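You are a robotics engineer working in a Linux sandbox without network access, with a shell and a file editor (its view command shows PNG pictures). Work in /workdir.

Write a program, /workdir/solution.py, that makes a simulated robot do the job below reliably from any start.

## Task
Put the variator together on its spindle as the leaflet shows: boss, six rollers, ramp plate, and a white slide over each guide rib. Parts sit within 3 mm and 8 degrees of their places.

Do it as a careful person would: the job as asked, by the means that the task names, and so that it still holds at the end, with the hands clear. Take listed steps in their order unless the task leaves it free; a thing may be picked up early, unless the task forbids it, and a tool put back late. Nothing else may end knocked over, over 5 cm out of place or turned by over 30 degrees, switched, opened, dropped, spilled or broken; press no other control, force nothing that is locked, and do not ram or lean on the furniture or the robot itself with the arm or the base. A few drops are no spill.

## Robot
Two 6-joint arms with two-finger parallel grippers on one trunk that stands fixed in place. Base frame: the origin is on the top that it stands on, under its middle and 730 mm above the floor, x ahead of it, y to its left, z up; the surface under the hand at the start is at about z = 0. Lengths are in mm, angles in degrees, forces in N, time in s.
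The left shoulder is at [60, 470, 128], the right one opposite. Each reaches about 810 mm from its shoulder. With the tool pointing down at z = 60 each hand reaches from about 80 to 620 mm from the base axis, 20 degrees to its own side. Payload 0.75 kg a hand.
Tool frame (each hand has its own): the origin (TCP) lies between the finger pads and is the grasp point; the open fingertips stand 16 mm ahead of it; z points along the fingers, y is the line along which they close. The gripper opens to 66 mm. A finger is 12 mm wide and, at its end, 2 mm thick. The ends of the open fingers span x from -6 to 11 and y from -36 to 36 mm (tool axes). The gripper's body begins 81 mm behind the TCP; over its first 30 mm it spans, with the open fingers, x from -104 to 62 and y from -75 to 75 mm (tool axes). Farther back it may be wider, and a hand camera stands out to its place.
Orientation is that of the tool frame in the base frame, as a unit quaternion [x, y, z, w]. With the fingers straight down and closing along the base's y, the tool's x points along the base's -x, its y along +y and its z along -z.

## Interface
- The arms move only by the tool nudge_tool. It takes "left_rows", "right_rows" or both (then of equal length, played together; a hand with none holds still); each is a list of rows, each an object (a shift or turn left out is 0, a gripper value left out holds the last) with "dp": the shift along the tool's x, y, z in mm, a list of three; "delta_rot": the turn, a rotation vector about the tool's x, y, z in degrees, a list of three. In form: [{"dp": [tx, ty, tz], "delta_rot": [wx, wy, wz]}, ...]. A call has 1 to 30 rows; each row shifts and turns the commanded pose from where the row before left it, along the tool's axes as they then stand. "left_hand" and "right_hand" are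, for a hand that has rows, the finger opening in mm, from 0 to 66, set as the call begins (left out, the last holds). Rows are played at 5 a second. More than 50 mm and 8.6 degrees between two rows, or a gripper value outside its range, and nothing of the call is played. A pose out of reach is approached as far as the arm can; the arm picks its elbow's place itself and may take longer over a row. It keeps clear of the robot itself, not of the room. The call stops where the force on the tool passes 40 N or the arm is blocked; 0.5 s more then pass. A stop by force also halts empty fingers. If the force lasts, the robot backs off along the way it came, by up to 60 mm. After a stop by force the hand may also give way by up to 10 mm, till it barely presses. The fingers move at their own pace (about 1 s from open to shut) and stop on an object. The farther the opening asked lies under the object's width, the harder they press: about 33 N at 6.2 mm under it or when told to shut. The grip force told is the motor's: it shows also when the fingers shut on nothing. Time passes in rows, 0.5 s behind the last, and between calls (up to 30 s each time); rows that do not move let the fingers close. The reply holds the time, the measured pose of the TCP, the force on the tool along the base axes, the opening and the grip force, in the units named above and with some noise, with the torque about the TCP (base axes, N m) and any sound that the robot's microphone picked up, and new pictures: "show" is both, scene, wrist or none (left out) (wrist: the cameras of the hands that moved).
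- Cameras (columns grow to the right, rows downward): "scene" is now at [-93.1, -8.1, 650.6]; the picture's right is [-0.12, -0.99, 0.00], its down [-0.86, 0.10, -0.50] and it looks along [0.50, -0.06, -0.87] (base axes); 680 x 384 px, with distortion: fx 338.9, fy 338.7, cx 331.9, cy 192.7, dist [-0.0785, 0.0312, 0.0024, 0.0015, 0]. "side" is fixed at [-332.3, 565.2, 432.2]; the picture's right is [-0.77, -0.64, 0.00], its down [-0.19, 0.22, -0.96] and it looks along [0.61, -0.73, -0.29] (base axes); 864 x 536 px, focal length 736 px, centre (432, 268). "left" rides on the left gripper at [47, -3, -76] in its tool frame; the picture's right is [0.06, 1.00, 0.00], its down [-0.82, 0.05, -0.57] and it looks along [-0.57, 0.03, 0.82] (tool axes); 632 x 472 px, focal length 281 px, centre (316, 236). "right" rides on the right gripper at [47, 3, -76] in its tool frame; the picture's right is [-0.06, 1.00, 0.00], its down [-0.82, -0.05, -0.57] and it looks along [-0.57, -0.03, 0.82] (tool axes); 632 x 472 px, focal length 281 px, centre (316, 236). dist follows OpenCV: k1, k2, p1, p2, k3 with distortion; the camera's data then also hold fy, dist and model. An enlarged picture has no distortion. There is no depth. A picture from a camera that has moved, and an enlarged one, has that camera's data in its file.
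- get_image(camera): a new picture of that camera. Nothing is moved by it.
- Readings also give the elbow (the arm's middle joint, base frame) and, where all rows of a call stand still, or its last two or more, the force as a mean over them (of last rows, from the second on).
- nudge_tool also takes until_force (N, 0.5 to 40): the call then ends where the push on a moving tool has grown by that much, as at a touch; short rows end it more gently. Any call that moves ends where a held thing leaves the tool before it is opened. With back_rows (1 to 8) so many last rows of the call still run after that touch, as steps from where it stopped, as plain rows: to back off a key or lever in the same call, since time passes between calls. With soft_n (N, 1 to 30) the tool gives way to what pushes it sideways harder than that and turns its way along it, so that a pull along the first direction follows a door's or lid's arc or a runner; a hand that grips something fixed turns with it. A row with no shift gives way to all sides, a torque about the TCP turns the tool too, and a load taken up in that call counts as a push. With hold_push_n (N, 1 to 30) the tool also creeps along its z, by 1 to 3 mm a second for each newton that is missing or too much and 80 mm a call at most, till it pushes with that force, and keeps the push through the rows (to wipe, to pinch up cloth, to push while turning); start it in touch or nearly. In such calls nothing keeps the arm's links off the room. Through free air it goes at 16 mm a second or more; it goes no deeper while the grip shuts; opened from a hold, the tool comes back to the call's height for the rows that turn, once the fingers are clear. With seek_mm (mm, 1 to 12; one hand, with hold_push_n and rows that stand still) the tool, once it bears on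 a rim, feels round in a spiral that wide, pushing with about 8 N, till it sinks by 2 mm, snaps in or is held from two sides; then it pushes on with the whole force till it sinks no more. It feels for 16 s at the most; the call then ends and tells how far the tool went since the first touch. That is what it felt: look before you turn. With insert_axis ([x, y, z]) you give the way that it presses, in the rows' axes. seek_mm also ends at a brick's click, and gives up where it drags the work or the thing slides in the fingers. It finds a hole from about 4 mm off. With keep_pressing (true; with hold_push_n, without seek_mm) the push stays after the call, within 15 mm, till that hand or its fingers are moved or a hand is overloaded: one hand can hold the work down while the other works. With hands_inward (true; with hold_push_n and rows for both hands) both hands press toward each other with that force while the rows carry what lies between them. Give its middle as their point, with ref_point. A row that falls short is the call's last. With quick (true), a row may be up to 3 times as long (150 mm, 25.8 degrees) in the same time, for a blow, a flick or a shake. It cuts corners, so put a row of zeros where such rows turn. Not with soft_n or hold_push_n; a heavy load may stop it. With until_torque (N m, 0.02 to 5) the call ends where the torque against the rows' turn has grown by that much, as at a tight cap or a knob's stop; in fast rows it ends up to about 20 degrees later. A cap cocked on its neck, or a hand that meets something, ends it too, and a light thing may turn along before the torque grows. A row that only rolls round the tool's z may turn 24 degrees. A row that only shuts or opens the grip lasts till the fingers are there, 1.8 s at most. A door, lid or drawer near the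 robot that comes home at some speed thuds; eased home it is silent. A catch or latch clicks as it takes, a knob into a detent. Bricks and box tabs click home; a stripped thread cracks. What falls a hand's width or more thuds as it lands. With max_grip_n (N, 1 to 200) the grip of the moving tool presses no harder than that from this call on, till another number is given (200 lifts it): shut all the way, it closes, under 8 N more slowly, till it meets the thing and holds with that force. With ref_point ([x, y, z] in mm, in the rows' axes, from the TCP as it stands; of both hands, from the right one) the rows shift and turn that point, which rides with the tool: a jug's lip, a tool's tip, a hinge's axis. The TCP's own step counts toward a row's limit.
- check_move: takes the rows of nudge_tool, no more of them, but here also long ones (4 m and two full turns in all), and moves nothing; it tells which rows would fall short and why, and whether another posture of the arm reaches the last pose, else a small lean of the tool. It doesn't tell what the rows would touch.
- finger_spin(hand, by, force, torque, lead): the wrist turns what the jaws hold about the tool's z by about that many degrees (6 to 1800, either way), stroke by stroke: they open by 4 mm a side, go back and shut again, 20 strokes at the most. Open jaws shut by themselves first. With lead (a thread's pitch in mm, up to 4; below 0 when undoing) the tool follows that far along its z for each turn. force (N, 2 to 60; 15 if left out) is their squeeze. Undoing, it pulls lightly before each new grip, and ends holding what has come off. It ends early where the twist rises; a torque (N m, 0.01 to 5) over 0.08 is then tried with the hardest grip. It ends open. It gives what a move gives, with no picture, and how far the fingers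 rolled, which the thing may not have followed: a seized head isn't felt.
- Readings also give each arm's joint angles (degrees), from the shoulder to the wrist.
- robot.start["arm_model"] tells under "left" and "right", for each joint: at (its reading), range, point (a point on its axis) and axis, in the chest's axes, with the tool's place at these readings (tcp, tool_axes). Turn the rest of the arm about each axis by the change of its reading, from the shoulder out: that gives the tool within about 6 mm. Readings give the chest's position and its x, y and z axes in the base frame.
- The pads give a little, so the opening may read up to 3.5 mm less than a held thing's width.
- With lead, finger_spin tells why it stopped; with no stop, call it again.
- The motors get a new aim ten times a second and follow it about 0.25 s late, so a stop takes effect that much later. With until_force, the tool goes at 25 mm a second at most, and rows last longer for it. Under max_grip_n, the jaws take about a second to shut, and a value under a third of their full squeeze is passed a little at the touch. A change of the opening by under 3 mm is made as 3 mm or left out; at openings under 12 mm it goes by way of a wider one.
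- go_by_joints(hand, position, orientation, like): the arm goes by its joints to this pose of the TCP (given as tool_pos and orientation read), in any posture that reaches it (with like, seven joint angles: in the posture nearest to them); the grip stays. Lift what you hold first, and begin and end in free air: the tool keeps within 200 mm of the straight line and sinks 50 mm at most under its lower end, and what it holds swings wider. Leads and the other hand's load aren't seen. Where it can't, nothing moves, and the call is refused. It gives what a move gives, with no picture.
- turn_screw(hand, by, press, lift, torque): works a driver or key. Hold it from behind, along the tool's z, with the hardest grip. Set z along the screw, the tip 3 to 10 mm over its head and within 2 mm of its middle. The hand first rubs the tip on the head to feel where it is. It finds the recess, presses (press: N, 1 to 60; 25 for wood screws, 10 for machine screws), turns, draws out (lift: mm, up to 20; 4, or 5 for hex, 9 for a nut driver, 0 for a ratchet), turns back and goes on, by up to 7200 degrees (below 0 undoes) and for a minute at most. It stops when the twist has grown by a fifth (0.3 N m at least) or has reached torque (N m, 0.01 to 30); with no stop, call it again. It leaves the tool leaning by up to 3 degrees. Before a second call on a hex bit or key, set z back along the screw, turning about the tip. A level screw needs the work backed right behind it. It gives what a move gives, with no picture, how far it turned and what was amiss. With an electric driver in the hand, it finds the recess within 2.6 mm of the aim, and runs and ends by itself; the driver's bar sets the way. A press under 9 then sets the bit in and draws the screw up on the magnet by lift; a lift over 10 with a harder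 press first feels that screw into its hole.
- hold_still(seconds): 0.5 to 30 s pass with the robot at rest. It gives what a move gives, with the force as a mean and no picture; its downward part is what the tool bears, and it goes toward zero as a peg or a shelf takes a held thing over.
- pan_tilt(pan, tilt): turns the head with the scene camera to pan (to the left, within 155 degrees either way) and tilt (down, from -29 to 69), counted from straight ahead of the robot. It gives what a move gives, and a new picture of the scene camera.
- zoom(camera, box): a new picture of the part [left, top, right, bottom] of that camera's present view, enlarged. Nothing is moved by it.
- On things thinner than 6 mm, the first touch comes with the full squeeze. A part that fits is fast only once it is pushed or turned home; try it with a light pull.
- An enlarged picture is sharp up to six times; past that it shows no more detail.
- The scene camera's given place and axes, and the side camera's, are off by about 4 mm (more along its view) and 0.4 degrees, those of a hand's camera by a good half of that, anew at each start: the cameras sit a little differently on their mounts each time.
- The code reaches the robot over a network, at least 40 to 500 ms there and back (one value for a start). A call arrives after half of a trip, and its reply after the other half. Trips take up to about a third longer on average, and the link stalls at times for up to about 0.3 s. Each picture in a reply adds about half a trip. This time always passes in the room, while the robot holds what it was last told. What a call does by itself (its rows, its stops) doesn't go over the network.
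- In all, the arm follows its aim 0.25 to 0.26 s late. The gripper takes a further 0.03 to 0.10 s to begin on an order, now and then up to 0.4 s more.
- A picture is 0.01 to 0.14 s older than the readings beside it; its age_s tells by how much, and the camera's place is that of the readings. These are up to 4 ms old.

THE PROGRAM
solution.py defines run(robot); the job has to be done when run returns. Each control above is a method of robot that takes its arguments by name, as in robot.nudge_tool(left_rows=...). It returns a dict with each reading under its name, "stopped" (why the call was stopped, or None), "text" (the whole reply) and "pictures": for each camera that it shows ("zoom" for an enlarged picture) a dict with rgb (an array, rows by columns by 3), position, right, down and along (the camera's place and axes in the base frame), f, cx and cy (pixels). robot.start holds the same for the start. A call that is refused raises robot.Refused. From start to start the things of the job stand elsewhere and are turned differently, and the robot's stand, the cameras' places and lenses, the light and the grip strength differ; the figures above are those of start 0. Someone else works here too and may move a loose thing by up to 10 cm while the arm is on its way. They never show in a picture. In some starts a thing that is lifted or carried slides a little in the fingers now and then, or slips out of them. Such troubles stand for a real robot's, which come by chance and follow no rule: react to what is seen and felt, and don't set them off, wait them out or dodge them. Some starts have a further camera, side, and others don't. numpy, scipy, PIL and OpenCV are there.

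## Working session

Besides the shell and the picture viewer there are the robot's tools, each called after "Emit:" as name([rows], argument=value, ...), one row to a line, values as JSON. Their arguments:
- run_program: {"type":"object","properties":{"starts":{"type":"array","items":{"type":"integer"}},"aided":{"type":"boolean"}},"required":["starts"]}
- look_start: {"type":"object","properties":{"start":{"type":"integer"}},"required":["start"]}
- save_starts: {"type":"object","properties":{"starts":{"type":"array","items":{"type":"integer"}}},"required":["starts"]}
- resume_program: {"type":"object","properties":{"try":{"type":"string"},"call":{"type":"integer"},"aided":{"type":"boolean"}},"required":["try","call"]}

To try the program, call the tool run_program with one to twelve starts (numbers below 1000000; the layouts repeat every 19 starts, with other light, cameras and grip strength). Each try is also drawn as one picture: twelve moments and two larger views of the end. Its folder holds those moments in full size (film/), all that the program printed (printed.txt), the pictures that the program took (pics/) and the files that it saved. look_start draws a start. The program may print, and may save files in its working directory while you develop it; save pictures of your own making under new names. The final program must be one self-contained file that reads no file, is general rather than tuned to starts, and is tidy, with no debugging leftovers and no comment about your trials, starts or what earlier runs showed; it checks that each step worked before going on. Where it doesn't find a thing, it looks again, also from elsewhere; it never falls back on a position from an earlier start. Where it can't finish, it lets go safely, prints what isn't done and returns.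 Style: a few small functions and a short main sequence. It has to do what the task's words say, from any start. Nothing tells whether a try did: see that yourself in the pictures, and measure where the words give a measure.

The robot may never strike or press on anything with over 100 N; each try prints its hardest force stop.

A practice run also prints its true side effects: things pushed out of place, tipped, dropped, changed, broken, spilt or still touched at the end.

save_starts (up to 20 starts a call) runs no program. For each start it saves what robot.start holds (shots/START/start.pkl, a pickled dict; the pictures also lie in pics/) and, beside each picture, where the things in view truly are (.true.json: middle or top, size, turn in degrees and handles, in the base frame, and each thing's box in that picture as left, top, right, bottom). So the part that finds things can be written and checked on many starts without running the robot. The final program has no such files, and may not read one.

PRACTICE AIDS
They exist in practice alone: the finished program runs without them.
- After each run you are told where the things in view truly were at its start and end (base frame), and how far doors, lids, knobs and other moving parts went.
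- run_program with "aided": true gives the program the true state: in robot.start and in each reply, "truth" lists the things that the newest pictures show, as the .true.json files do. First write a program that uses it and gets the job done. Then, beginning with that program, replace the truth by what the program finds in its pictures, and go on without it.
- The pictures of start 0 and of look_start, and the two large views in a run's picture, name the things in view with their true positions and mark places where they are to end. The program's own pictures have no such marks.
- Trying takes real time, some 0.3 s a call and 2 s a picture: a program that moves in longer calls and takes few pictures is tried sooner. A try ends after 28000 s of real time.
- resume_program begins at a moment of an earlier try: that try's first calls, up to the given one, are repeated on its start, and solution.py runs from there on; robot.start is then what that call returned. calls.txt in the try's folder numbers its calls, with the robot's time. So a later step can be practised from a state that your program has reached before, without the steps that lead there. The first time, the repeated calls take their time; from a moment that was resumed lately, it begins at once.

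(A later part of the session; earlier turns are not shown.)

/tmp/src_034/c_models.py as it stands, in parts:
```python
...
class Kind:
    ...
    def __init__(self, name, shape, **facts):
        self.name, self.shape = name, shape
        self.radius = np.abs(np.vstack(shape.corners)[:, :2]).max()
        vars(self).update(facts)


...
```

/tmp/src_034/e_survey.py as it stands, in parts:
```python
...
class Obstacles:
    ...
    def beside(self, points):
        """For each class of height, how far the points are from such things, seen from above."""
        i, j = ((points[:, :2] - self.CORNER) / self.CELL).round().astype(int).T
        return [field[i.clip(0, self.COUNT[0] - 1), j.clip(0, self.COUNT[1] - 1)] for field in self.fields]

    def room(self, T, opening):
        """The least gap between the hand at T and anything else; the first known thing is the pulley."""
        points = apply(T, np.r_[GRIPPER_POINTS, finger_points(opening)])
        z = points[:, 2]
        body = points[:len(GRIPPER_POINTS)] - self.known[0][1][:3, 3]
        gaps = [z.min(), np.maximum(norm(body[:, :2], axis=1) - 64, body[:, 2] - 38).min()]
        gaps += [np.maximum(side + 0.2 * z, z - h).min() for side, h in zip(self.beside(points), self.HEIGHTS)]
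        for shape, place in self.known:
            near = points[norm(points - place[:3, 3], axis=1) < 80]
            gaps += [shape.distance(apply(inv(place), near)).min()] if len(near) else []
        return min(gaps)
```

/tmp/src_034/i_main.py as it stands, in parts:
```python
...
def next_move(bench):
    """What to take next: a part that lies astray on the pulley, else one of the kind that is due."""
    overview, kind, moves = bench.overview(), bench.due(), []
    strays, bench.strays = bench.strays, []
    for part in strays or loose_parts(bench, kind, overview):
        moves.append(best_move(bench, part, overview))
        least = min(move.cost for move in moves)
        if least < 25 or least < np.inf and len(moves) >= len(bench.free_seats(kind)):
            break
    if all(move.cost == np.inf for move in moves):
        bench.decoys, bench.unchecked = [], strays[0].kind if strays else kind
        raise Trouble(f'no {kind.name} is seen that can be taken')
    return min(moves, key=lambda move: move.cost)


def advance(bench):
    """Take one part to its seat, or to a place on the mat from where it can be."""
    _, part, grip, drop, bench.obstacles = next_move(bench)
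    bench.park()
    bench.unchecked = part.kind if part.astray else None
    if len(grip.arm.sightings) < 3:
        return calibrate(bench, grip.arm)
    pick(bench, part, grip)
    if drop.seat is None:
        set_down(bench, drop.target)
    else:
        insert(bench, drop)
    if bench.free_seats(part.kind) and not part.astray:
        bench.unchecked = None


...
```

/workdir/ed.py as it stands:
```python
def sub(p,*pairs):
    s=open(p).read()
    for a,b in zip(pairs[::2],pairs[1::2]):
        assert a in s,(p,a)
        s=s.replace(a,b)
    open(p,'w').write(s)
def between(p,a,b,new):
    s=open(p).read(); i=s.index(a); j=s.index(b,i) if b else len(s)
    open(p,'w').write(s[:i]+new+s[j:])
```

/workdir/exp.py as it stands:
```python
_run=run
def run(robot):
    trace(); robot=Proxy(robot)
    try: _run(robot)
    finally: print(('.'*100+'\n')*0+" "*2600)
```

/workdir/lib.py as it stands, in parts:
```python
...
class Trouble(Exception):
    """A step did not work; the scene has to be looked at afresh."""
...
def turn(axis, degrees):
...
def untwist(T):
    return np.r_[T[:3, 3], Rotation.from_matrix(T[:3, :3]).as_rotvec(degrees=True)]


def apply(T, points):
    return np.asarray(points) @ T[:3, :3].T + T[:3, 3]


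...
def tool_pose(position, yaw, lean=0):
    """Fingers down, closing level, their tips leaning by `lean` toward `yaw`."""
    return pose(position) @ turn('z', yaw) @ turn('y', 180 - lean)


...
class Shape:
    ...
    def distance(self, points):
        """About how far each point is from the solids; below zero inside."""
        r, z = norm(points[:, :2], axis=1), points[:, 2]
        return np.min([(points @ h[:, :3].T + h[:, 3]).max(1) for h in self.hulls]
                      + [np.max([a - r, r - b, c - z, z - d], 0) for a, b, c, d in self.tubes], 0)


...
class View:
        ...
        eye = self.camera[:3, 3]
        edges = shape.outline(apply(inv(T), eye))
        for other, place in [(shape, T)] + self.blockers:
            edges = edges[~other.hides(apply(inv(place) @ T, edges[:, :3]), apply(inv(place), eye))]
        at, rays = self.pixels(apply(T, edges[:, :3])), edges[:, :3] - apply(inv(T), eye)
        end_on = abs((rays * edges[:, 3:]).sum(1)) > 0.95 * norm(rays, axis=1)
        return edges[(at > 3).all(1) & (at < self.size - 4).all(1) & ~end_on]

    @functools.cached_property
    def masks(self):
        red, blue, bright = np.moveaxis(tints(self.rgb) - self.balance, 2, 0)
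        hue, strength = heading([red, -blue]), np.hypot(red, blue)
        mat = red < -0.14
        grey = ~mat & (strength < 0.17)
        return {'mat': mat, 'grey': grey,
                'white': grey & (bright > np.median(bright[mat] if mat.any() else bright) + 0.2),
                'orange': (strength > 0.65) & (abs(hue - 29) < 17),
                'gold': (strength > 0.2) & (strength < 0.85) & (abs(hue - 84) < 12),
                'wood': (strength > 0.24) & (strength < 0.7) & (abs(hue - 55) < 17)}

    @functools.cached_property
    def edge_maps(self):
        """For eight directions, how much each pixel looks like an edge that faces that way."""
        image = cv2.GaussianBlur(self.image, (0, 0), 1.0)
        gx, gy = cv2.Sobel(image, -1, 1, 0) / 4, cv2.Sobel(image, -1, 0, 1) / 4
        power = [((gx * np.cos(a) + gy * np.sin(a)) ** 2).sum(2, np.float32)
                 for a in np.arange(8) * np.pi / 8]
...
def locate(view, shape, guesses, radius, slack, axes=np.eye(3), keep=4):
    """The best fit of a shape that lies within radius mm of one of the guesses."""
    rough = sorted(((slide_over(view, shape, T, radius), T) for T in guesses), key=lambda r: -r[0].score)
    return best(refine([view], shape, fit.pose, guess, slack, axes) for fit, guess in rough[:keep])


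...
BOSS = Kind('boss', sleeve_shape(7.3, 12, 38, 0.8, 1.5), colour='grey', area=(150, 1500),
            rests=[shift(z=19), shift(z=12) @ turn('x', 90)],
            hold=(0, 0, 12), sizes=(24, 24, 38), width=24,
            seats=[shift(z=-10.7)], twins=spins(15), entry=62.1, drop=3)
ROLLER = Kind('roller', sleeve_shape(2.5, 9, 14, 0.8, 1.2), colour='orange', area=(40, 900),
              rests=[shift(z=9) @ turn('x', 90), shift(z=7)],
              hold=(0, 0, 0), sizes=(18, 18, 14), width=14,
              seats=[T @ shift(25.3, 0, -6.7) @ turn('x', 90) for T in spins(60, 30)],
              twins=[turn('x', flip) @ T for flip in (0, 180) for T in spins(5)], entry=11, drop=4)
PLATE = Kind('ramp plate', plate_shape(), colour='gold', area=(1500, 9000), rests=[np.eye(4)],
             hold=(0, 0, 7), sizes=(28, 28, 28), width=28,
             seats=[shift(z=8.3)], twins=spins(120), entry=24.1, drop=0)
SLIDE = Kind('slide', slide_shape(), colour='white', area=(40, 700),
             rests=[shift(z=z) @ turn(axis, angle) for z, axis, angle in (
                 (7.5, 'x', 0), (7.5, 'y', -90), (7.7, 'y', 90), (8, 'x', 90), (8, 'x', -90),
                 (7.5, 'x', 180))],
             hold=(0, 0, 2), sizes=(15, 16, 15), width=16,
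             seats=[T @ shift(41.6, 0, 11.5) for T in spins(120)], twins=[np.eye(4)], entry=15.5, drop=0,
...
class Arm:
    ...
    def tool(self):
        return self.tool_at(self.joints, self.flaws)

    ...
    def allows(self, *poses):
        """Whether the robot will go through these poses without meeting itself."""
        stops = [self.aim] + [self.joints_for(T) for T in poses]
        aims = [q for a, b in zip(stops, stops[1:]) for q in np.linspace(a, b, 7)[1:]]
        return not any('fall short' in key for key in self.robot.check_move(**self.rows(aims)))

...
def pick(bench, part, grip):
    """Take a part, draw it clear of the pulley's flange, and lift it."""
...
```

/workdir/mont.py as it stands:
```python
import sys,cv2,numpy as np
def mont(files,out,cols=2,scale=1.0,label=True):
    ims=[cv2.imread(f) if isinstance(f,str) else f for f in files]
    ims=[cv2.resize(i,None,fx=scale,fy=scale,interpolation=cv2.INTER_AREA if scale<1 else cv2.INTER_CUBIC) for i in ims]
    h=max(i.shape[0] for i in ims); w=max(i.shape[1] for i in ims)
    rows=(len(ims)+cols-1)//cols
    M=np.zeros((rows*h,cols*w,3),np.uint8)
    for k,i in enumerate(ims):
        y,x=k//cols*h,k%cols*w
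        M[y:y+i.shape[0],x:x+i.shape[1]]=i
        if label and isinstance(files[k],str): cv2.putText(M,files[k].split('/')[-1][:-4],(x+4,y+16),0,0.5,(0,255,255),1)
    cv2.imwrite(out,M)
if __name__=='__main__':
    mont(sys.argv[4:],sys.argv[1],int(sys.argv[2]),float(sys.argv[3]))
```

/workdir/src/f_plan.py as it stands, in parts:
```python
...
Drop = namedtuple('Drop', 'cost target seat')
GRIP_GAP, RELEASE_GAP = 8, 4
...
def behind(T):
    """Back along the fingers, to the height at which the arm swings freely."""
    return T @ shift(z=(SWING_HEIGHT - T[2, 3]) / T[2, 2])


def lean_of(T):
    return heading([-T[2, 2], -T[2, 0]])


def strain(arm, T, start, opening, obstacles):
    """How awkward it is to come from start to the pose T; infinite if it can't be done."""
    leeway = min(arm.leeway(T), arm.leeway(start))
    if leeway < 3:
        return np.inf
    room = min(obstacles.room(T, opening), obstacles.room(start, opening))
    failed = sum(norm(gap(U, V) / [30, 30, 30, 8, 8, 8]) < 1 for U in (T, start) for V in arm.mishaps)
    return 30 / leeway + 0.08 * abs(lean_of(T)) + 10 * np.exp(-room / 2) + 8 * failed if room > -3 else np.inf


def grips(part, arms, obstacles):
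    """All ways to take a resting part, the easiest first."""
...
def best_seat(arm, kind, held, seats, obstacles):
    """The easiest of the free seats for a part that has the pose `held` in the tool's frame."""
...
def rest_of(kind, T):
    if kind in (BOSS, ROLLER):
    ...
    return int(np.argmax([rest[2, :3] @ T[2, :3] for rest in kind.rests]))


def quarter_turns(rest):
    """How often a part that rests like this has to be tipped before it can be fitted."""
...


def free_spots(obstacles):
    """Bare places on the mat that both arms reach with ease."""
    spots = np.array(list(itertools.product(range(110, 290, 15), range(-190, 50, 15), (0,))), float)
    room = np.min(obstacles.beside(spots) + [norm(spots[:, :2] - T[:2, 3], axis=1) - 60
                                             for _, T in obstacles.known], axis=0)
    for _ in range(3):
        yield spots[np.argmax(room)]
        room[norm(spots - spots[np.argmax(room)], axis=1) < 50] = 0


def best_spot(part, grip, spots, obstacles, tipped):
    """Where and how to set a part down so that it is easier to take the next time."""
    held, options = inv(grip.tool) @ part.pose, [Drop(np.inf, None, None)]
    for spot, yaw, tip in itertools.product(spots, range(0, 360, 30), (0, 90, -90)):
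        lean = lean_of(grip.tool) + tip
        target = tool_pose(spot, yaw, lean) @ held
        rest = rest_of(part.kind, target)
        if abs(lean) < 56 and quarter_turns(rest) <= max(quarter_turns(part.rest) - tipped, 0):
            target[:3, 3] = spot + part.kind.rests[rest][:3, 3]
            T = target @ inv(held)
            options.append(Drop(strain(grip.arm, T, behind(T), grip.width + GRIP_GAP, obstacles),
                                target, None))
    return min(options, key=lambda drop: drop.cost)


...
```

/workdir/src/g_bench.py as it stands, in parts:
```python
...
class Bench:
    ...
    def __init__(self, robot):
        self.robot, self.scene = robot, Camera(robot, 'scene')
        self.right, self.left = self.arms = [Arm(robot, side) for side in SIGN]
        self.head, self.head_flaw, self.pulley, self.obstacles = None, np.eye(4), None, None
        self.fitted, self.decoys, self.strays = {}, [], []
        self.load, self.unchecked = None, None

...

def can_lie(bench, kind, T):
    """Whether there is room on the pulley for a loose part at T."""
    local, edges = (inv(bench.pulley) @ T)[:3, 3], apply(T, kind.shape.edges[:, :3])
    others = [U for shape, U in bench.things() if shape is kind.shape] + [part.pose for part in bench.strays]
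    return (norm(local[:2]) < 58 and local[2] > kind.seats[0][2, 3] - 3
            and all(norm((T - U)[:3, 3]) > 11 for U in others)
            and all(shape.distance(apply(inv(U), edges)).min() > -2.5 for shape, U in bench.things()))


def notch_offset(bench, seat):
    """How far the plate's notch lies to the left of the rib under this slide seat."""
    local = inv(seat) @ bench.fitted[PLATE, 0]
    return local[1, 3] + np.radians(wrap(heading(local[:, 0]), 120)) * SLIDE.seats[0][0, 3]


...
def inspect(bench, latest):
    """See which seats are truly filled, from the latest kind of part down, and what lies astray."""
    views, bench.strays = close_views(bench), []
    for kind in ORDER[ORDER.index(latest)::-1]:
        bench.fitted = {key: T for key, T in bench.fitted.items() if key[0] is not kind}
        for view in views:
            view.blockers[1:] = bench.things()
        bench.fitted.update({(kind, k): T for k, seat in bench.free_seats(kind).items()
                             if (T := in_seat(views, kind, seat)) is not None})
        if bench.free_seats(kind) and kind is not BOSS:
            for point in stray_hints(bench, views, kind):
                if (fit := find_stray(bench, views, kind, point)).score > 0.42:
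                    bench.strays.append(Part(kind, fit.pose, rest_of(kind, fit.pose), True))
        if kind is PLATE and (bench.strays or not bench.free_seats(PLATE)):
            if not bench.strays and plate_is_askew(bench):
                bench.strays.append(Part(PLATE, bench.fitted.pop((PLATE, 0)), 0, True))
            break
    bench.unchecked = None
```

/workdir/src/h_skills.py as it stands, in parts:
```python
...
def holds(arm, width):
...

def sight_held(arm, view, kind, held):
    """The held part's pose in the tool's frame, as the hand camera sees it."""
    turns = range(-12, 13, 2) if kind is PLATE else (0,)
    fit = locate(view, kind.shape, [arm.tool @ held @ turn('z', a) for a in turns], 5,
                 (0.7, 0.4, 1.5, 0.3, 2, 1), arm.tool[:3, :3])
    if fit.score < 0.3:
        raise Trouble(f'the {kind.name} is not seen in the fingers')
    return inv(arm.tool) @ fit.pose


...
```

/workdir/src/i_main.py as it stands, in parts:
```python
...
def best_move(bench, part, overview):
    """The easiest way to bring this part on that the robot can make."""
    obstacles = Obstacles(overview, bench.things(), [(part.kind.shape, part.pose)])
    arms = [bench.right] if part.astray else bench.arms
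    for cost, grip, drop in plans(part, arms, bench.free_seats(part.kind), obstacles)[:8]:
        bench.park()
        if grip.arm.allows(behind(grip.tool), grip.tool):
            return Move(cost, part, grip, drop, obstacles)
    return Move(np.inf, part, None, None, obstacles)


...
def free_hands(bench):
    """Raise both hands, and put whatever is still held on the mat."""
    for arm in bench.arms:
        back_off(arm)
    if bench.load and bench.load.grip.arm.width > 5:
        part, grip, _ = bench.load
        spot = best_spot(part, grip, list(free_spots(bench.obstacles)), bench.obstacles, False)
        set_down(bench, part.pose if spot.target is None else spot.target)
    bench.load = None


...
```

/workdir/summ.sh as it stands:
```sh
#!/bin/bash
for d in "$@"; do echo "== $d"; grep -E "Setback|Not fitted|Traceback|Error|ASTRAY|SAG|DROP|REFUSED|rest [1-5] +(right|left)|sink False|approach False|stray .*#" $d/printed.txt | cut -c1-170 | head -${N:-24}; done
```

```bash
cd /workdir; sed -i 's/SAG|/SAG|DROP|/' summ.sh; d=$(ls -d runs/* | tail -1); grep -E "PLAN|DROP|Setback|stray.*#|sink False|Traceback|Error|REFUSED|SAG" $d/printed.txt | grep -vE "stray .*\] 0\.[012]" | cut -c1-140 | head -90
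```

```text
  27.9 PLAN boss [179. -63.  19.] rest 0  right yaw 75 lean 0 w 24 cost 1.0 -> seat 0 [344. -74.  39.] lean 0 cost 6.6
  85.6 PLAN roller [ 237. -122.    9.] rest 0  right yaw -23 lean 0 w 14 cost 1.5 -> seat 5 [369. -74.  43.] lean 15 cost 7.8
 101.4 DROP roller [-24. -41.  71.]
Setback: dropped on purpose
 116.1 PLAN roller [ 189. -247.    9.] rest 0  right yaw 143 lean -35 w 14 cost 4.9 -> seat 5 [369. -74.  43.] lean 15 cost 7.8
 151.0 PLAN roller [130. -28.   9.] rest 0  right yaw -32 lean 0 w 14 cost 1.0 -> seat 1 [331. -52.  43.] lean 15 cost 7.8
 170.7 DROP roller [-0. 26. 11.]
Setback: dropped on purpose
 185.9 PLAN roller [ 105. -221.    9.] rest 0  right yaw 1 lean -35 w 14 cost 5.0 -> seat 0 [357. -52.  43.] lean 15 cost 8.0
 219.9 PLAN roller [ 272. -364.    9.] rest 0  right yaw 0 lean -10 w 14 cost 3.9 -> seat 4 [357. -95.  43.] lean 15 cost 8.1
 238.2 DROP roller [ -1. -25.   9.]
Setback: dropped on purpose
 255.9 PLAN roller [463. -74.   7.] rest 1  right yaw -90 lean -35 w 18 cost 5.4 -> seat None [ 110. -175.    9.] lean 55 cost 7.1
 294.1 PLAN roller [ 112. -172.    9.] rest 0  right yaw 61 lean -10 w 14 cost 2.7 -> seat 2 [319. -74.  43.] lean 15 cost 8.2
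 328.3 PLAN roller [520. -82.   9.] rest 0  right yaw 27 lean 35 w 14 cost 7.1 -> seat 3 [331. -95.  43.] lean -10 cost 8.8
 348.7 DROP roller [-21. -12.  27.]
Setback: dropped on purpose
 362.2   stray roller [328. -99.  47.] 0.56 [329.9 -98.   49.6] [-0.49 -0.87  0.06] # [33, 34]
 366.6 PLAN roller [330. -98.  50.] rest 0 ASTRAY right yaw 61 lean 0 w 18 cost 24.9 -> seat None [155. -70.   9.] lean 0 cost 1.2
 409.9 PLAN roller [157. -71.   9.] rest 0  right yaw 3 lean 0 w 14 cost 1.2 -> seat 3 [331. -95.  43.] lean -15 cost 8.9
 450.1 PLAN ramp plate [ 435. -205.    0.] rest 0  right yaw 75 lean 0 w 28 cost 1.4 -> seat 0 [344. -74.  58.] lean 0 cost 1.2
 505.0 PLAN ramp plate [344. -73.  58.] rest 0 ASTRAY right yaw -30 lean 0 w 28 cost 1.2 -> seat None [155. -70.   0.] lean 0 cost 1.4
 544.4 PLAN ramp plate [155. -69.   0.] rest 0  right yaw 60 lean 0 w 28 cost 1.4 -> seat 0 [344. -74.  58.] lean 0 cost 1.3
 594.5 PLAN slide [188.  28.   8.] rest 0  right yaw -65 lean 0 w 16 cost 1.2 -> seat 2 [ 344. -115.   61.] lean 0 cost 3.7
 613.6 DROP slide [ 24. -32.  73.]
Setback: dropped on purpose
 624.9   stray slide [372. -99.  71.] 0.62 [373.5 -98.3  67.4] [-0.99 -0.14  0.  ] # [57, 58]
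 624.9   stray slide [303. -51.  69.] 0.38 [303.7 -53.   59. ] [-0.51 -0.86  0.  ] # [59, 60]
 624.9   stray slide [343. -72.  85.] 0.33 [345.9 -70.2  89. ] [-0.63  0.71  0.31] # [61, 62]
 645.7 PLAN slide [374. -98.  67.] rest 2 ASTRAY right yaw 98 lean 0 w 15 cost 1.2 -> seat None [170.  35.   8.] lean 0 cost 1.3
 692.6   stray slide [344. -74.  85.] 0.30 [344.5 -70.   87.4] [-0.78  0.55  0.29] # [67, 68]
 692.6   stray slide [306. -52.  73.] 0.39 [303.8 -53.   59.3] [-0.53 -0.85 -0.  ] # [69, 70]
 692.6   stray slide [ 344. -122.   69.] 0.33 [ 341.2 -117.3   60.8] [ 0.99  0.   -0.15] # [73, 74]
 714.7 PLAN slide [ 453. -312.    8.] rest 0  right yaw -133 lean 0 w 16 cost 2.0 -> seat 2 [ 344. -115.   61.] lean 0 cost 3.7
 750.8 PLAN slide [413. -24.   8.] rest 0  right yaw 51 lean 10 w 15 cost 23.6 -> seat None [155. -70.   8.] lean 10 cost 1.9
 792.5 PLAN slide [156. -70.   8.] rest 0  right yaw 60 lean 0 w 16 cost 1.2 -> seat 1 [308. -53.  61.] lean 0 cost 5.7
 809.8 DROP slide [-31.  14.  69.]
Setback: dropped on purpose
 823.4   stray slide [320. -80.  67.] 0.49 [319.  -77.6  68.7] [-0.93  0.15  0.33] # [82, 83]
 823.4   stray slide [306. -52.  73.] 0.39 [303.6 -52.9  58.6] [-0.52 -0.86 -0.  ] # [84, 85]
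 823.4   stray slide [344. -74.  85.] 0.31 [344.2 -74.3  93.9] [-0.82  0.47  0.33] # [86, 87]
 846.0 PLAN slide [319. -78.  69.] rest 3 ASTRAY right yaw 172 lean 0 w 15 cost 2.5 -> seat None [155. -70.   8.] lean 0 cost 1.2
 889.7   stray slide [299. -48.  61.] 0.36 [306.  -54.4  65.1] [-0.51 -0.86  0.02] # [92, 93]
 889.7   stray slide [311. -53.  83.] 0.31 [304.9 -53.5  71.8] [-0.51 -0.86  0.04] # [94, 95]
 889.7   stray slide [344. -74.  85.] 0.32 [346.  -70.3  89.6] [-0.65  0.71  0.27] # [96, 97]
 889.7   stray slide [386. -50.  69.] 0.30 [384.2 -54.4  59.6] [-0.41  0.89  0.21] # [98, 99]
 911.0 PLAN slide [171.  32.   8.] rest 2  right yaw 120 lean 45 w 16 cost 18.5 -> seat None [ 110. -190.    8.] lean -45 cost 8.8
 951.4 PLAN slide [ 110. -190.    8.] rest 0  right yaw -177 lean 10 w 16 cost 5.5 -> seat 0 [380. -53.  61.] lean 10 cost 6.2
Setback: no slide is seen that can be taken
1047.5   stray slide [344. -74.  85.] 0.33 [346.1 -70.4  89.1] [-0.65  0.7   0.29] # [106, 107]
1047.5   stray slide [303. -51.  67.] 0.38 [305.1 -53.9  63.8] [-0.51 -0.86  0.02] # [108, 109]
Setback: no slide is seen that can be taken
1125.3   stray slide [344. -74.  85.] 0.33 [346.  -70.4  89.1] [-0.65  0.71  0.28] # [114, 115]
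1125.3   stray slide [303. -51.  67.] 0.41 [303.5 -53.   58.8] [-0.51 -0.86  0.02] # [116, 117]
1125.3   stray slide [316. -53.  85.] 0.30 [306.6 -54.2  75.8] [-0.52 -0.86  0.05] # [118, 119]
Setback: no slide is seen that can be taken
1201.0   stray slide [344. -74.  85.] 0.33 [346.  -70.4  89. ] [-0.66  0.69  0.29] # [124, 125]
1201.0   stray slide [305. -50.  69.] 0.41 [303.7 -53.1  59. ] [-0.52 -0.85  0.01] # [126, 127]
Setback: no slide is seen that can be taken
1267.4   stray slide [303. -51.  69.] 0.40 [303.5 -53.1  58.8] [-0.5  -0.86  0.02] # [130, 131]
1267.4   stray slide [344. -74.  85.] 0.30 [344.9 -71.7  89.5] [-0.78  0.55  0.31] # [132, 133]
Setback: no slide is seen that can be taken
1347.2   stray slide [344. -74.  85.] 0.32 [346.  -70.4  89.2] [-0.66  0.7   0.28] # [140, 141]
1347.2   stray slide [306. -52.  73.] 0.38 [303.6 -53.1  58.4] [-0.51 -0.86  0.01] # [142, 143]
Setback: no slide is seen that can be taken
1422.6   stray slide [344. -74.  85.] 0.32 [346.1 -70.4  89.2] [-0.66  0.7   0.29] # [146, 147]
1422.6   stray slide [303. -51.  67.] 0.40 [303.4 -52.9  58.4] [-0.51 -0.86  0.01] # [148, 149]
1422.6   stray slide [316. -53.  85.] 0.30 [306.2 -54.   76.5] [-0.51 -0.86  0.05] # [150, 151]
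Setback: no slide is seen that can be taken
1504.3   stray slide [344. -74.  85.] 0.33 [346.3 -71.   91.2] [-0.62  0.72  0.29] # [156, 157]
1504.3   stray slide [303. -51.  67.] 0.43 [303.4 -53.   58.7] [-0.5  -0.87  0.02] # [158, 159]
1504.3   stray slide [316. -53.  85.] 0.31 [306.2 -54.   76.4] [-0.51 -0.86  0.05] # [160, 161]
1527.3 PLAN slide [303. -53.  59.] rest 3 ASTRAY right yaw 150 lean 0 w 15 cost 10.3 -> seat None [185.  35.   8.] lean 0 cost 1.3
Setback: the fingers have not closed on the slide
1550.8   stray slide [344. -74.  83.] 0.33 [346.1 -70.7  88. ] [-0.66  0.7   0.28] # [166, 167]
1550.8   stray slide [306. -52.  73.] 0.38 [303.9 -53.2  58.4] [-0.52 -0.85  0.  ] # [168, 169]
Setback: no slide is seen that can be taken
1632.0   stray slide [306. -52.  73.] 0.44 [304.1 -53.2  59.5] [-0.52 -0.85  0.01] # [176, 177]
1632.0   stray slide [343. -72.  85.] 0.31 [345.2 -69.9  85.9] [-0.66  0.7   0.28] # [178, 179]
1632.0   stray slide [318. -45.  83.] 0.30 [312.7 -50.   71.9] [-0.56 -0.83  0.02] # [182, 183]
1653.1 PLAN slide [304. -53.  59.] rest 3 ASTRAY right yaw -31 lean 10 w 15 cost 17.6 -> seat None [185.  35.   8.] lean 10 cost 2.0
Setback: the fingers have not closed on the slide
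1682.9   stray slide [299. -48.  61.] 0.30 [300.  -54.9  63.3] [ 0.84 -0.34 -0.42] # [186, 187]
1682.9   stray slide [311. -53.  85.] 0.33 [308.1 -49.8  75.3] [ 0.48  0.88 -0.02] # [188, 189]
1682.9   stray slide [343. -72.  85.] 0.34 [345.7 -71.1  90.8] [-0.64  0.72  0.26] # [190, 191]
Setback: no slide is seen that can be taken
1756.3   stray slide [344. -74.  85.] 0.35 [346.2 -71.2  91. ] [-0.62  0.73  0.3 ] # [196, 197]
1756.3   stray slide [303. -51.  67.] 0.37 [305.5 -49.2  58.8] [ 0.47  0.88 -0.07] # [198, 199]
1756.3   stray slide [316. -53.  85.] 0.31 [310.5 -51.3  67.1] [ 0.48  0.87 -0.05] # [200, 201]
Setback: no slide is seen that can be taken
```

```bash
cd /workdir; d=runs/037_start13; awk '$1>449 && $1<506' $d/printed.txt | cut -c1-150; awk '$1>985 && $1<1040' $d/printed.txt | cut -c1-150; awk '$2>985 && $2<1035 && /zoom/' $d/calls.txt | tr '\n' ';'
```

```text
 450.1   recognise ramp plate 0.87 [ 435. -205.    0.] rest 0
 450.1 PLAN ramp plate [ 435. -205.    0.] rest 0  right yaw 75 lean 0 w 28 cost 1.4 -> seat 0 [344. -74.  58.] lean 0 cost 1.2
 455.4   sight_part # 42 0.77 gap [-0.04 -0.   -0.51 -0.38  0.01  0.05]
 459.9    approach True [-0.71 -0.62  0.27]
 469.1   sight_held # 43 0.65 gap [ 0.1  -0.34  0.01 -0.26  0.1  12.33] [  3.54  -0.02  22.74 -30.15 177.14   0.05]
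 469.1   pulley_error # 44 0.74 gap [-0.1   0.12  0.01  0.    0.   -0.  ]
 485.1    approach True [ 0.59  0.   -1.91]
 488.3    sink True [ 0.32  0.41 -0.7 ] [ 1.2  1.4 10.1]
 498.1   pulley_error # 45 0.77 gap [ 0.34 -0.26 -0.06 -0.    0.    0.01]
 502.8   pulley_error # 46 0.77 gap [-0.11  0.3   0.02  0.    0.01 -0.01]
 502.8   seated ramp plate True 0.69 0.69 [0.5 0.2 0.2 1.3 0.6 1.4]
 502.8   notch 1.19
 502.8   notch 0.48
 502.8   notch 1.34
 505.0 PLAN ramp plate [344. -73.  58.] rest 0 ASTRAY right yaw -30 lean 0 w 28 cost 1.2 -> seat None [155. -70.   0.] lean 0 cost 1.4
 987.9   recognise slide 0.62 [155. -71.   8.] rest 1
 987.9   recognise slide 0.40 [276. 354.   8.] rest 0
 987.9   recognise slide 0.42 [ 21. -45.   8.] rest 0
 987.9   recognise slide 0.26 [308. 233.   7.] rest 1
1000.3   recognise slide 0.59 [156. -72.   8.] rest 1
1000.3   recognise slide 0.12 [605.  63.   8.] rest 0
1008.2   recognise slide 0.32 [280. 350.   8.] rest 2
1011.7   recognise slide 0.61 [156. -66.   8.] rest 1
1011.7   recognise slide 0.42 [426. -55.   8.] rest 0
1011.7   recognise slide 0.42 [272. 364.   8.] rest 0
1011.7   recognise slide 0.49 [365. -21.   8.] rest 4
1011.7   recognise slide 0.34 [56.  5.  8.] rest 0
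1011.7   recognise slide 0.53 [18. 37.  8.] rest 4
1011.7   recognise slide 0.32 [307. 216.   8.] rest 2
1011.7   recognise slide 0.41 [310. 293.   8.] rest 0
1011.7   recognise slide 0.33 [404. 615.  16.] rest 2
1011.7   recognise slide 0.44 [438. 546.   8.] rest 0
1011.7   recognise slide 0.24 [384. 539.  16.] rest 3
1011.7   recognise slide 0.36 [539. 590.   8.] rest 0
1011.7   recognise slide 0.70 [152. -74.   8.] rest 1
1011.7   recognise slide 0.32 [ 28. -36.   8.] rest 5
1011.7   recognise slide 0.47 [308. -89.   8.] rest 0
1011.7   !! next_move no slide is seen that can be taken
601 988.0 s zoom;602 988.1 s zoom;603 990.1 s zoom;604 992.0 s zoom;605 993.8 s zoom;608 1000.3 s zoom;609 1000.5 s zoom;610 1002.6 s zoom;613 1008.2 s zoom;614 1008.4 s zoom;617 1013.4 s zoom;618 1013.5 s zoom;619 1015.4 s zoom;620 1016.8 s zoom;621 1018.5 s zoom;622 1019.8 s zoom;623 1021.4 s zoom;624 1023.1 s zoom;625 1024.7 s zoom;626 1026.4 s zoom;627 1028.0 s zoom;628 1029.6 s zoom;629 1031.2 s zoom;631 1034.7 s zoom;632 1034.8 s zoom;
```

```bash
cd /workdir; d=runs/037_start13; python3 mont.py v/a.png 2 1 $d/042_*.jpg $d/043_*.jpg $d/033_*.jpg $d/082_*.jpg
```

```text
(no output)
```

View /workdir/v/a.png

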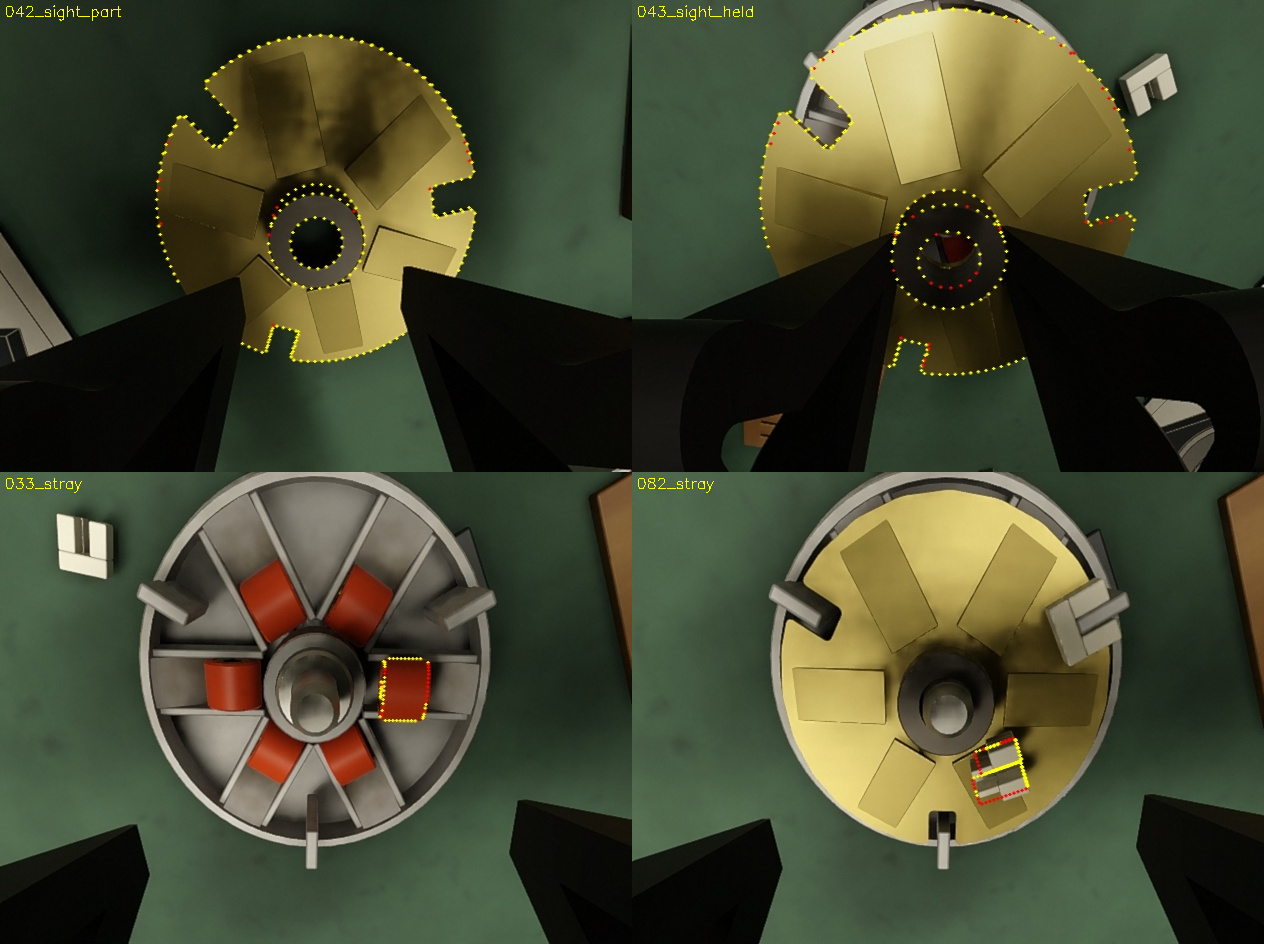

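```bash
cd /workdir; cat > e1.py <<'E'
from ed import *
between('src/h_skills.py','def sight_held(','    if fit.score < 0.3','''def sight_held(arm, view, kind, held):
    """The held part's pose in the tool's frame, as the hand camera sees it."""
    slack, axes = (0.7, 0.4, 1.5, 0.3, 2, 1), arm.tool[:3, :3]
    turns = range(-60, 60, 2) if kind is PLATE else (0,)
    fit = locate(view, kind.shape, [arm.tool @ held @ turn('z', a) for a in turns], 5, slack, axes)
''')
sub('src/h_skills.py',"""    slack, axes = (0.7, 0.4, 1.5, 0.3, 2, 1), arm.tool[:3, :3]
    turns = range(-60, 60, 2) if kind is PLATE else (0,)
""","""    slack, axes = (0.7, 0.4, 1.5, 0.3, 2, 3 if kind is PLATE else 1), arm.tool[:3, :3]
    turns = range(-60, 60, 2) if kind is PLATE else (0,)
""")
between('src/g_bench.py','def can_lie(','def notch_offset','''def overlap(a, b):
    """About how deep two (shape, pose) pairs reach into each other."""
    return -min(shape.distance(apply(inv(T) @ U, other.edges[:, :3])).min()
                for (shape, T), (other, U) in ((a, b), (b, a)))


def can_lie(bench, kind, T):
    """Whether there is room on the pulley for a loose part at T."""
    local = (inv(bench.pulley) @ T)[:3, 3]
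    things = bench.things() + [(part.kind.shape, part.pose) for part in bench.strays]
    return (norm(local[:2]) < 58 and local[2] > kind.seats[0][2, 3] - 3
            and all(norm((T - U)[:3, 3]) > 11 for shape, U in things if shape is kind.shape)
            and all(overlap((kind.shape, T), thing) < 1.8 for thing in things))


''')
between('src/f_plan.py','def best_spot(',None,'''def no_worse(part, T):
    return quarter_turns(rest_of(part.kind, T)) <= quarter_turns(part.rest)


def righted(part, T):
    return quarter_turns(rest_of(part.kind, T)) < quarter_turns(part.rest)


def turned_round(part, T):
    return rest_of(part.kind, T) == part.rest and 55 < untwist(T @ inv(part.pose))[5] < 125


def best_spot(part, grip, obstacles, suits):
    """Where and how to set a part down so that suits(part, its new pose) holds."""
    held, options = inv(grip.tool) @ part.pose, [Drop(np.inf, None, None)]
    for spot, yaw, tip in itertools.product(obstacles.spots, range(0, 360, 30), (0, 90, -90)):
        lean = lean_of(grip.tool) + tip
        target = tool_pose(spot, yaw, lean) @ held
        if abs(lean) < 56 and suits(part, target):
            target[:3, 3] = spot + part.kind.rests[rest_of(part.kind, target)][:3, 3]
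            T = target @ inv(held)
            options.append(Drop(strain(grip.arm, T, behind(T), grip.width + GRIP_GAP, obstacles),
                                target, None))
    return min(options, key=lambda drop: drop.cost)


def ranked(options):
    return sorted((option for option in options if option[0] < np.inf), key=lambda option: option[0])


def plans(part, arms, seats, obstacles):
    """Costs, grips and drops, the best first: straight to a seat, or by way of the mat."""
    def detours(choice, suits, extra):
        drops = [(grip, best_spot(part, grip, obstacles, suits)) for grip in choice[:16]]
        return [(grip.cost + drop.cost + extra, grip, drop) for grip, drop in drops]

    kind, ways, options = part.kind, grips(part, arms, obstacles), []
    if part.rest and not part.astray:
        yield from ranked(detours([grip for grip in ways if abs(lean_of(grip.tool)) > 30], righted, 8))[:8]
        yield from ranked(detours(ways, turned_round, 30))[:8]
        return
    direct = [grip for grip in ways if grip.arm.side == 'right' and grip.width == kind.width]
    for grip in direct[:0 if part.astray else {ROLLER: 3, BOSS: 8}.get(kind, 40)]:
        drop = best_seat(grip.arm, kind, inv(grip.tool) @ part.pose, seats, obstacles)
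        options.append((grip.cost + drop.cost, grip, drop))
    if not any(cost < 12 for cost, _, _ in options):
        options += detours(ways, no_worse, 8)
    yield from ranked(options)[:12]
''')
between('src/f_plan.py','def free_spots(','def no_worse','')
sub('src/e_survey.py','''    def room(self''','''    @functools.cached_property
    def spots(self):
        """Three bare places on the mat that both arms reach with ease."""
        spots, found = np.array(list(itertools.product(range(110, 290, 15), range(-190, 50, 15), (0.0,)))), []
        room = np.min(self.beside(spots) + [norm(spots[:, :2] - T[:2, 3], axis=1) - 60 for _, T in self.known], 0)
        for _ in range(3):
            found.append(spots[np.argmax(room)])
            room[norm(spots - found[-1], axis=1) < 50] = 0
        return found

    def room(self''')
sub('src/i_main.py','obstacles)[:8]:','obstacles):','''        if grip.arm.allows(behind(grip.tool), grip.tool):
''','''        ends = [grip.tool] + [drop.target @ inv(part.pose) @ grip.tool] * (drop.seat is None)
        if all(grip.arm.allows(behind(T), T) for T in ends):
''','best_spot(part, grip, list(free_spots(bench.obstacles)), bench.obstacles, False)','best_spot(part, grip, bench.obstacles, no_worse)')
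E
python3 e1.py; ./build.sh exp.py; ls runs/037_start13/close* | sort -V | head -14 | tr '\n' ' '; f=($(ls runs/037_start13/close* | sort -V));  python3 t7.py roller ${f[4]} | grep -v seated | cut -c1-110; python3 t7.py slide ${f[9]} ${f[10]} ${f[11]} ${f[12]} ${f[14]} runs/034_start9/close_621.pkl runs/032_start1/close_472.pkl | grep -vE "seated|notch" | cut -c1-110
```

```text
runs/037_start13/close_59.pkl runs/037_start13/close_81.pkl runs/037_start13/close_128.pkl runs/037_start13/close_176.pkl runs/037_start13/close_248.pkl runs/037_start13/close_276.pkl runs/037_start13/close_305.pkl runs/037_start13/close_341.pkl runs/037_start13/close_366.pkl runs/037_start13/close_399.pkl runs/037_start13/close_421.pkl runs/037_start13/close_452.pkl runs/037_start13/close_525.pkl runs/037_start13/close_553.pkl /workdir/runs/037_start13/close_248.pkl
   0.0   stray roller [328. -99.  47.] 0.56 [329.9 -98.   49.6] [-0.49 -0.87  0.06] # [1, 2]
strays 1 2
/workdir/runs/037_start13/close_399.pkl
   0.0   stray slide [344. -74.  83.] 0.32 [345.  -69.5  85.2] [-0.64  0.72  0.27] # [1, 2]
   0.0   stray slide [303. -51.  67.] 0.40 [303.5 -53.   59.1] [-0.51 -0.86  0.01] # [3, 4]
   0.0   stray slide [386. -50.  69.] 0.27 [381.7 -49.9  71.7] [-0.49  0.86  0.14] # [5, 6]
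   0.0   stray slide [ 344. -122.   69.] 0.22 [ 342.9 -113.    71.6] [-0.99  0.13  0.1 ] # [7, 8]
strays 0 17
/workdir/runs/037_start13/close_421.pkl
   0.0   stray slide [372. -99.  71.] 0.62 [373.5 -98.3  67.3] [-0.99 -0.14  0.01] # [9, 10]
   0.0   stray slide [303. -51.  69.] 0.30 [307.3 -55.1  64.8] [-0.51 -0.86  0.02] # [11, 12]
   0.0   stray slide [343. -72.  85.] 0.33 [345.9 -70.2  89. ] [-0.63  0.71  0.31] # [13, 14]
   0.0   stray slide [ 384. -106.   61.] 0.12 [ 385.9 -101.7   72.8] [ 0.85 -0.52  0.09] # [15, 16]
strays 1 17
/workdir/runs/037_start13/close_452.pkl
   0.0   stray slide [344. -74.  85.] 0.30 [344.5 -70.   87.4] [-0.78  0.55  0.29] # [17, 18]
   0.0   stray slide [306. -52.  73.] 0.32 [305.9 -53.9  75.2] [-0.54 -0.84  0.04] # [19, 20]
   0.0   stray slide [386. -50.  69.] 0.26 [381.8 -50.   71.9] [-0.49  0.86  0.13] # [21, 22]
   0.0   stray slide [ 344. -122.   69.] 0.23 [ 348.7 -116.7   69.1] [-0.95 -0.03  0.32] # [23, 24]
strays 0 18
/workdir/runs/037_start13/close_525.pkl
   0.0   stray slide [320. -80.  67.] 0.49 [319.  -77.6  68.7] [-0.93  0.15  0.33] # [25, 26]
   0.0   stray slide [306. -52.  73.] 0.37 [305.9 -48.   58.3] [ 0.47  0.88 -0.02] # [27, 28]
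   0.0   stray slide [344. -74.  85.] 0.31 [344.2 -74.3  93.9] [-0.82  0.47  0.33] # [29, 30]
   0.0   stray slide [386. -50.  69.] 0.30 [381.7 -47.8  59. ] [-0.48  0.87  0.1 ] # [31, 32]
strays 1 19
/workdir/runs/037_start13/close_640.pkl
   0.0   stray slide [344. -74.  85.] 0.33 [346.1 -70.4  89.1] [-0.65  0.7   0.29] # [33, 34]
   0.0   stray slide [303. -51.  67.] 0.40 [303.4 -53.   59.3] [-0.51 -0.86  0.02] # [35, 36]
   0.0   stray slide [316. -53.  85.] 0.28 [306.4 -54.2  77.3] [-0.52 -0.85  0.04] # [37, 38]
strays 0 15
/workdir/runs/034_start9/close_621.pkl
   0.0   stray slide [354. -75.  85.] 0.26 [358.8 -73.3  87.9] [0.86 0.51 0.06] # [39, 40]
   0.0   stray slide [314. -54.  71.] 0.28 [319.  -48.6  70.5] [ 0.72 -0.53 -0.44] # [41, 42]
   0.0   stray slide [327. -56.  85.] 0.24 [321.2 -59.6  77.1] [-0.55 -0.83  0.  ] # [43, 44]
   0.0   stray slide [396. -51.  71.] 0.25 [389.8 -54.   72.7] [-0.61  0.79  0.06] # [45, 46]
strays 1 19
/workdir/runs/032_start1/close_472.pkl
   0.0   stray slide [ 341. -160.   69.] 0.49 [ 340.7 -160.4   65.1] [-0.02 -0.56  0.83] # [47, 48]
   0.0   stray slide [ 340. -119.   83.] 0.32 [ 342.4 -115.7   87.4] [-0.57  0.76  0.3 ] # [49, 50]
   0.0   stray slide [296. -94.  67.] 0.00
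strays 1 13
```

```bash
cd /workdir; cat > e1.py <<'E'
from ed import *
between('src/g_bench.py','def overlap(','def notch_offset','''def can_lie(bench, kind, T):
    """Whether there is room on the pulley for a loose part at T."""
    local = (inv(bench.pulley) @ T)[:3, 3]
    things = bench.things() + [(part.kind.shape, part.pose) for part in bench.strays]
    taken = np.any([shape.distance(apply(inv(U) @ T, kind.body)) < 0 for shape, U in things], axis=0)
    return norm(local[:2]) < 58 and local[2] > kind.seats[0][2, 3] - 3 and taken.mean() < 0.08


''')
sub('src/c_models.py','''        self.radius = np.abs(np.vstack(shape.corners)[:, :2]).max()
''','''        corners = np.vstack(shape.corners)
        points = np.random.default_rng(0).uniform(corners.min(0), corners.max(0), (1500, 3))
        self.radius, self.body = np.abs(corners[:, :2]).max(), points[shape.distance(points) < 0]
''')
E
python3 e1.py; ./build.sh exp.py; f=($(ls runs/037_start13/close* | sort -V));  python3 t7.py roller ${f[4]} | grep -v seated | cut -c1-110; python3 t7.py slide ${f[9]} ${f[10]} ${f[12]} ${f[14]} runs/034_start9/close_621.pkl runs/032_start1/close_472.pkl | grep -vE "seated|notch" | cut -c1-110; python3 t7.py 'ramp plate' runs/034_start11/close_285.pkl | cut -c1-110
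```

```text
/workdir/runs/037_start13/close_248.pkl
   0.0   stray roller [328. -99.  47.] 0.56 [329.9 -98.   49.6] [-0.49 -0.87  0.06] # [1, 2]
strays 1 2
/workdir/runs/037_start13/close_399.pkl
   0.0   stray slide [344. -74.  83.] 0.32 [345.  -69.5  85.2] [-0.64  0.72  0.27] # [1, 2]
   0.0   stray slide [303. -51.  67.] 0.29 [307.7 -55.1  71.1] [-0.53 -0.85  0.04] # [3, 4]
   0.0   stray slide [386. -50.  69.] 0.27 [381.7 -49.9  71.7] [-0.49  0.86  0.14] # [5, 6]
   0.0   stray slide [ 344. -122.   69.] 0.22 [ 342.9 -113.    71.6] [-0.99  0.13  0.1 ] # [7, 8]
strays 0 19
/workdir/runs/037_start13/close_421.pkl
   0.0   stray slide [372. -99.  71.] 0.62 [373.5 -98.3  67.3] [-0.99 -0.14  0.01] # [9, 10]
   0.0   stray slide [303. -51.  69.] 0.26 [308.2 -55.6  68.2] [-0.51 -0.86  0.03] # [11, 12]
   0.0   stray slide [343. -72.  85.] 0.33 [345.9 -70.2  89. ] [-0.63  0.71  0.31] # [13, 14]
   0.0   stray slide [ 384. -106.   61.] 0.17 [381.3 -97.5  71. ] [0.99 0.16 0.02] # [15, 16]
strays 1 18
/workdir/runs/037_start13/close_525.pkl
   0.0   stray slide [320. -80.  67.] 0.49 [319.  -77.6  68.7] [-0.93  0.15  0.33] # [17, 18]
   0.0   stray slide [306. -52.  73.] 0.33 [305.8 -54.   68.6] [-0.52 -0.86  0.02] # [19, 20]
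   0.0   stray slide [344. -74.  85.] 0.31 [344.2 -74.3  93.9] [-0.82  0.47  0.33] # [21, 22]
   0.0   stray slide [386. -50.  69.] 0.26 [381.7 -49.9  71.8] [-0.49  0.86  0.13] # [23, 24]
strays 1 20
/workdir/runs/037_start13/close_640.pkl
   0.0   stray slide [344. -74.  85.] 0.33 [346.1 -70.4  89.1] [-0.65  0.7   0.29] # [25, 26]
   0.0   stray slide [303. -51.  67.] 0.28 [308.7 -55.7  73.7] [-0.52 -0.85  0.05] # [27, 28]
   0.0   stray slide [316. -53.  85.] 0.28 [306.4 -54.2  77.3] [-0.52 -0.85  0.04] # [29, 30]
strays 0 16
/workdir/runs/034_start9/close_621.pkl
   0.0   stray slide [354. -75.  85.] 0.26 [358.8 -73.3  87.9] [0.86 0.51 0.06] # [31, 32]
   0.0   stray slide [314. -54.  71.] 0.24 [317.5 -57.   70.7] [-0.55 -0.83 -0.04] # [33, 34]
   0.0   stray slide [327. -56.  85.] 0.24 [321.2 -59.6  77.1] [-0.55 -0.83  0.  ] # [35, 36]
   0.0   stray slide [396. -51.  71.] 0.25 [389.8 -54.   72.7] [-0.61  0.79  0.06] # [37, 38]
strays 1 21
/workdir/runs/032_start1/close_472.pkl
   0.0   stray slide [ 341. -160.   69.] 0.41 [ 340.6 -161.6   63.5] [-0.02  0.07  1.  ] # [39, 40]
   0.0   stray slide [ 340. -119.   83.] 0.32 [ 342.4 -115.7   87.4] [-0.57  0.76  0.3 ] # [41, 42]
   0.0   stray slide [296. -94.  67.] 0.32 [306.5 -99.2  75.3] [0.55 0.84 0.01] # [43, 44]
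strays 0 15
/workdir/runs/034_start11/close_285.pkl
   0.0   seated ramp plate False 0.72 0.72 [-0.2  0.2 -4.6 -0.6  0.6  0.5]
   0.0   stray ramp plate [337. -69.  58.] 0.51 [334.3 -72.8  56.5] [-0.02  0.09  1.  ] # [1, 2]
strays 1 6
```

```bash
cd /workdir; cat > e1.py <<'E'
from ed import *
sub('src/g_bench.py','''    return norm(local[:2]) < 58 and local[2] > kind.seats[0][2, 3] - 3 and taken.mean() < 0.08
''','''    on_spindle = norm(local[:2]) < 12 and kind in (ROLLER, SLIDE)
    return norm(local[:2]) < 58 and local[2] > kind.seats[0][2, 3] - 3 and taken.mean() < 0.12 and not on_spindle
''','.score > 0.42:','.score > 0.42 - 0.04 * min(bench.misses, 3):',
'self.load, self.unchecked = None, None','self.load, self.unchecked, self.misses = None, None, 0')
sub('src/i_main.py','''        raise Trouble(f'no {kind.name} is seen that can be taken')
''','''        bench.misses += 1
        raise Trouble(f'no {kind.name} is seen that can be taken')
''','''    bench.unchecked = part.kind if part.astray else None
''','''    bench.unchecked = part.kind if part.astray else None
''','''    pick(bench, part, grip)
''','''    pick(bench, part, grip)
    bench.misses = 0
''')
E
python3 e1.py; ./build.sh exp.py; python3 t7.py slide runs/032_start1/close_472.pkl runs/037_start13/close_640.pkl | grep -vE "seated|notch" | cut -c1-110
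```

```text
/workdir/runs/032_start1/close_472.pkl
   0.0   stray slide [ 341. -160.   69.] 0.41 [ 340.6 -161.6   63.5] [-0.02  0.07  1.  ] # [1, 2]
   0.0   stray slide [ 340. -119.   83.] 0.00
   0.0   stray slide [296. -94.  67.] 0.32 [306.5 -99.2  75.3] [0.55 0.84 0.01] # [3, 4]
strays 0 14
/workdir/runs/037_start13/close_640.pkl
   0.0   stray slide [344. -74.  85.] 0.00
   0.0   stray slide [303. -51.  67.] 0.40 [303.4 -53.   59.3] [-0.51 -0.86  0.02] # [5, 6]
   0.0   stray slide [316. -53.  85.] 0.28 [306.4 -54.2  77.3] [-0.52 -0.85  0.04] # [7, 8]
strays 0 15
```

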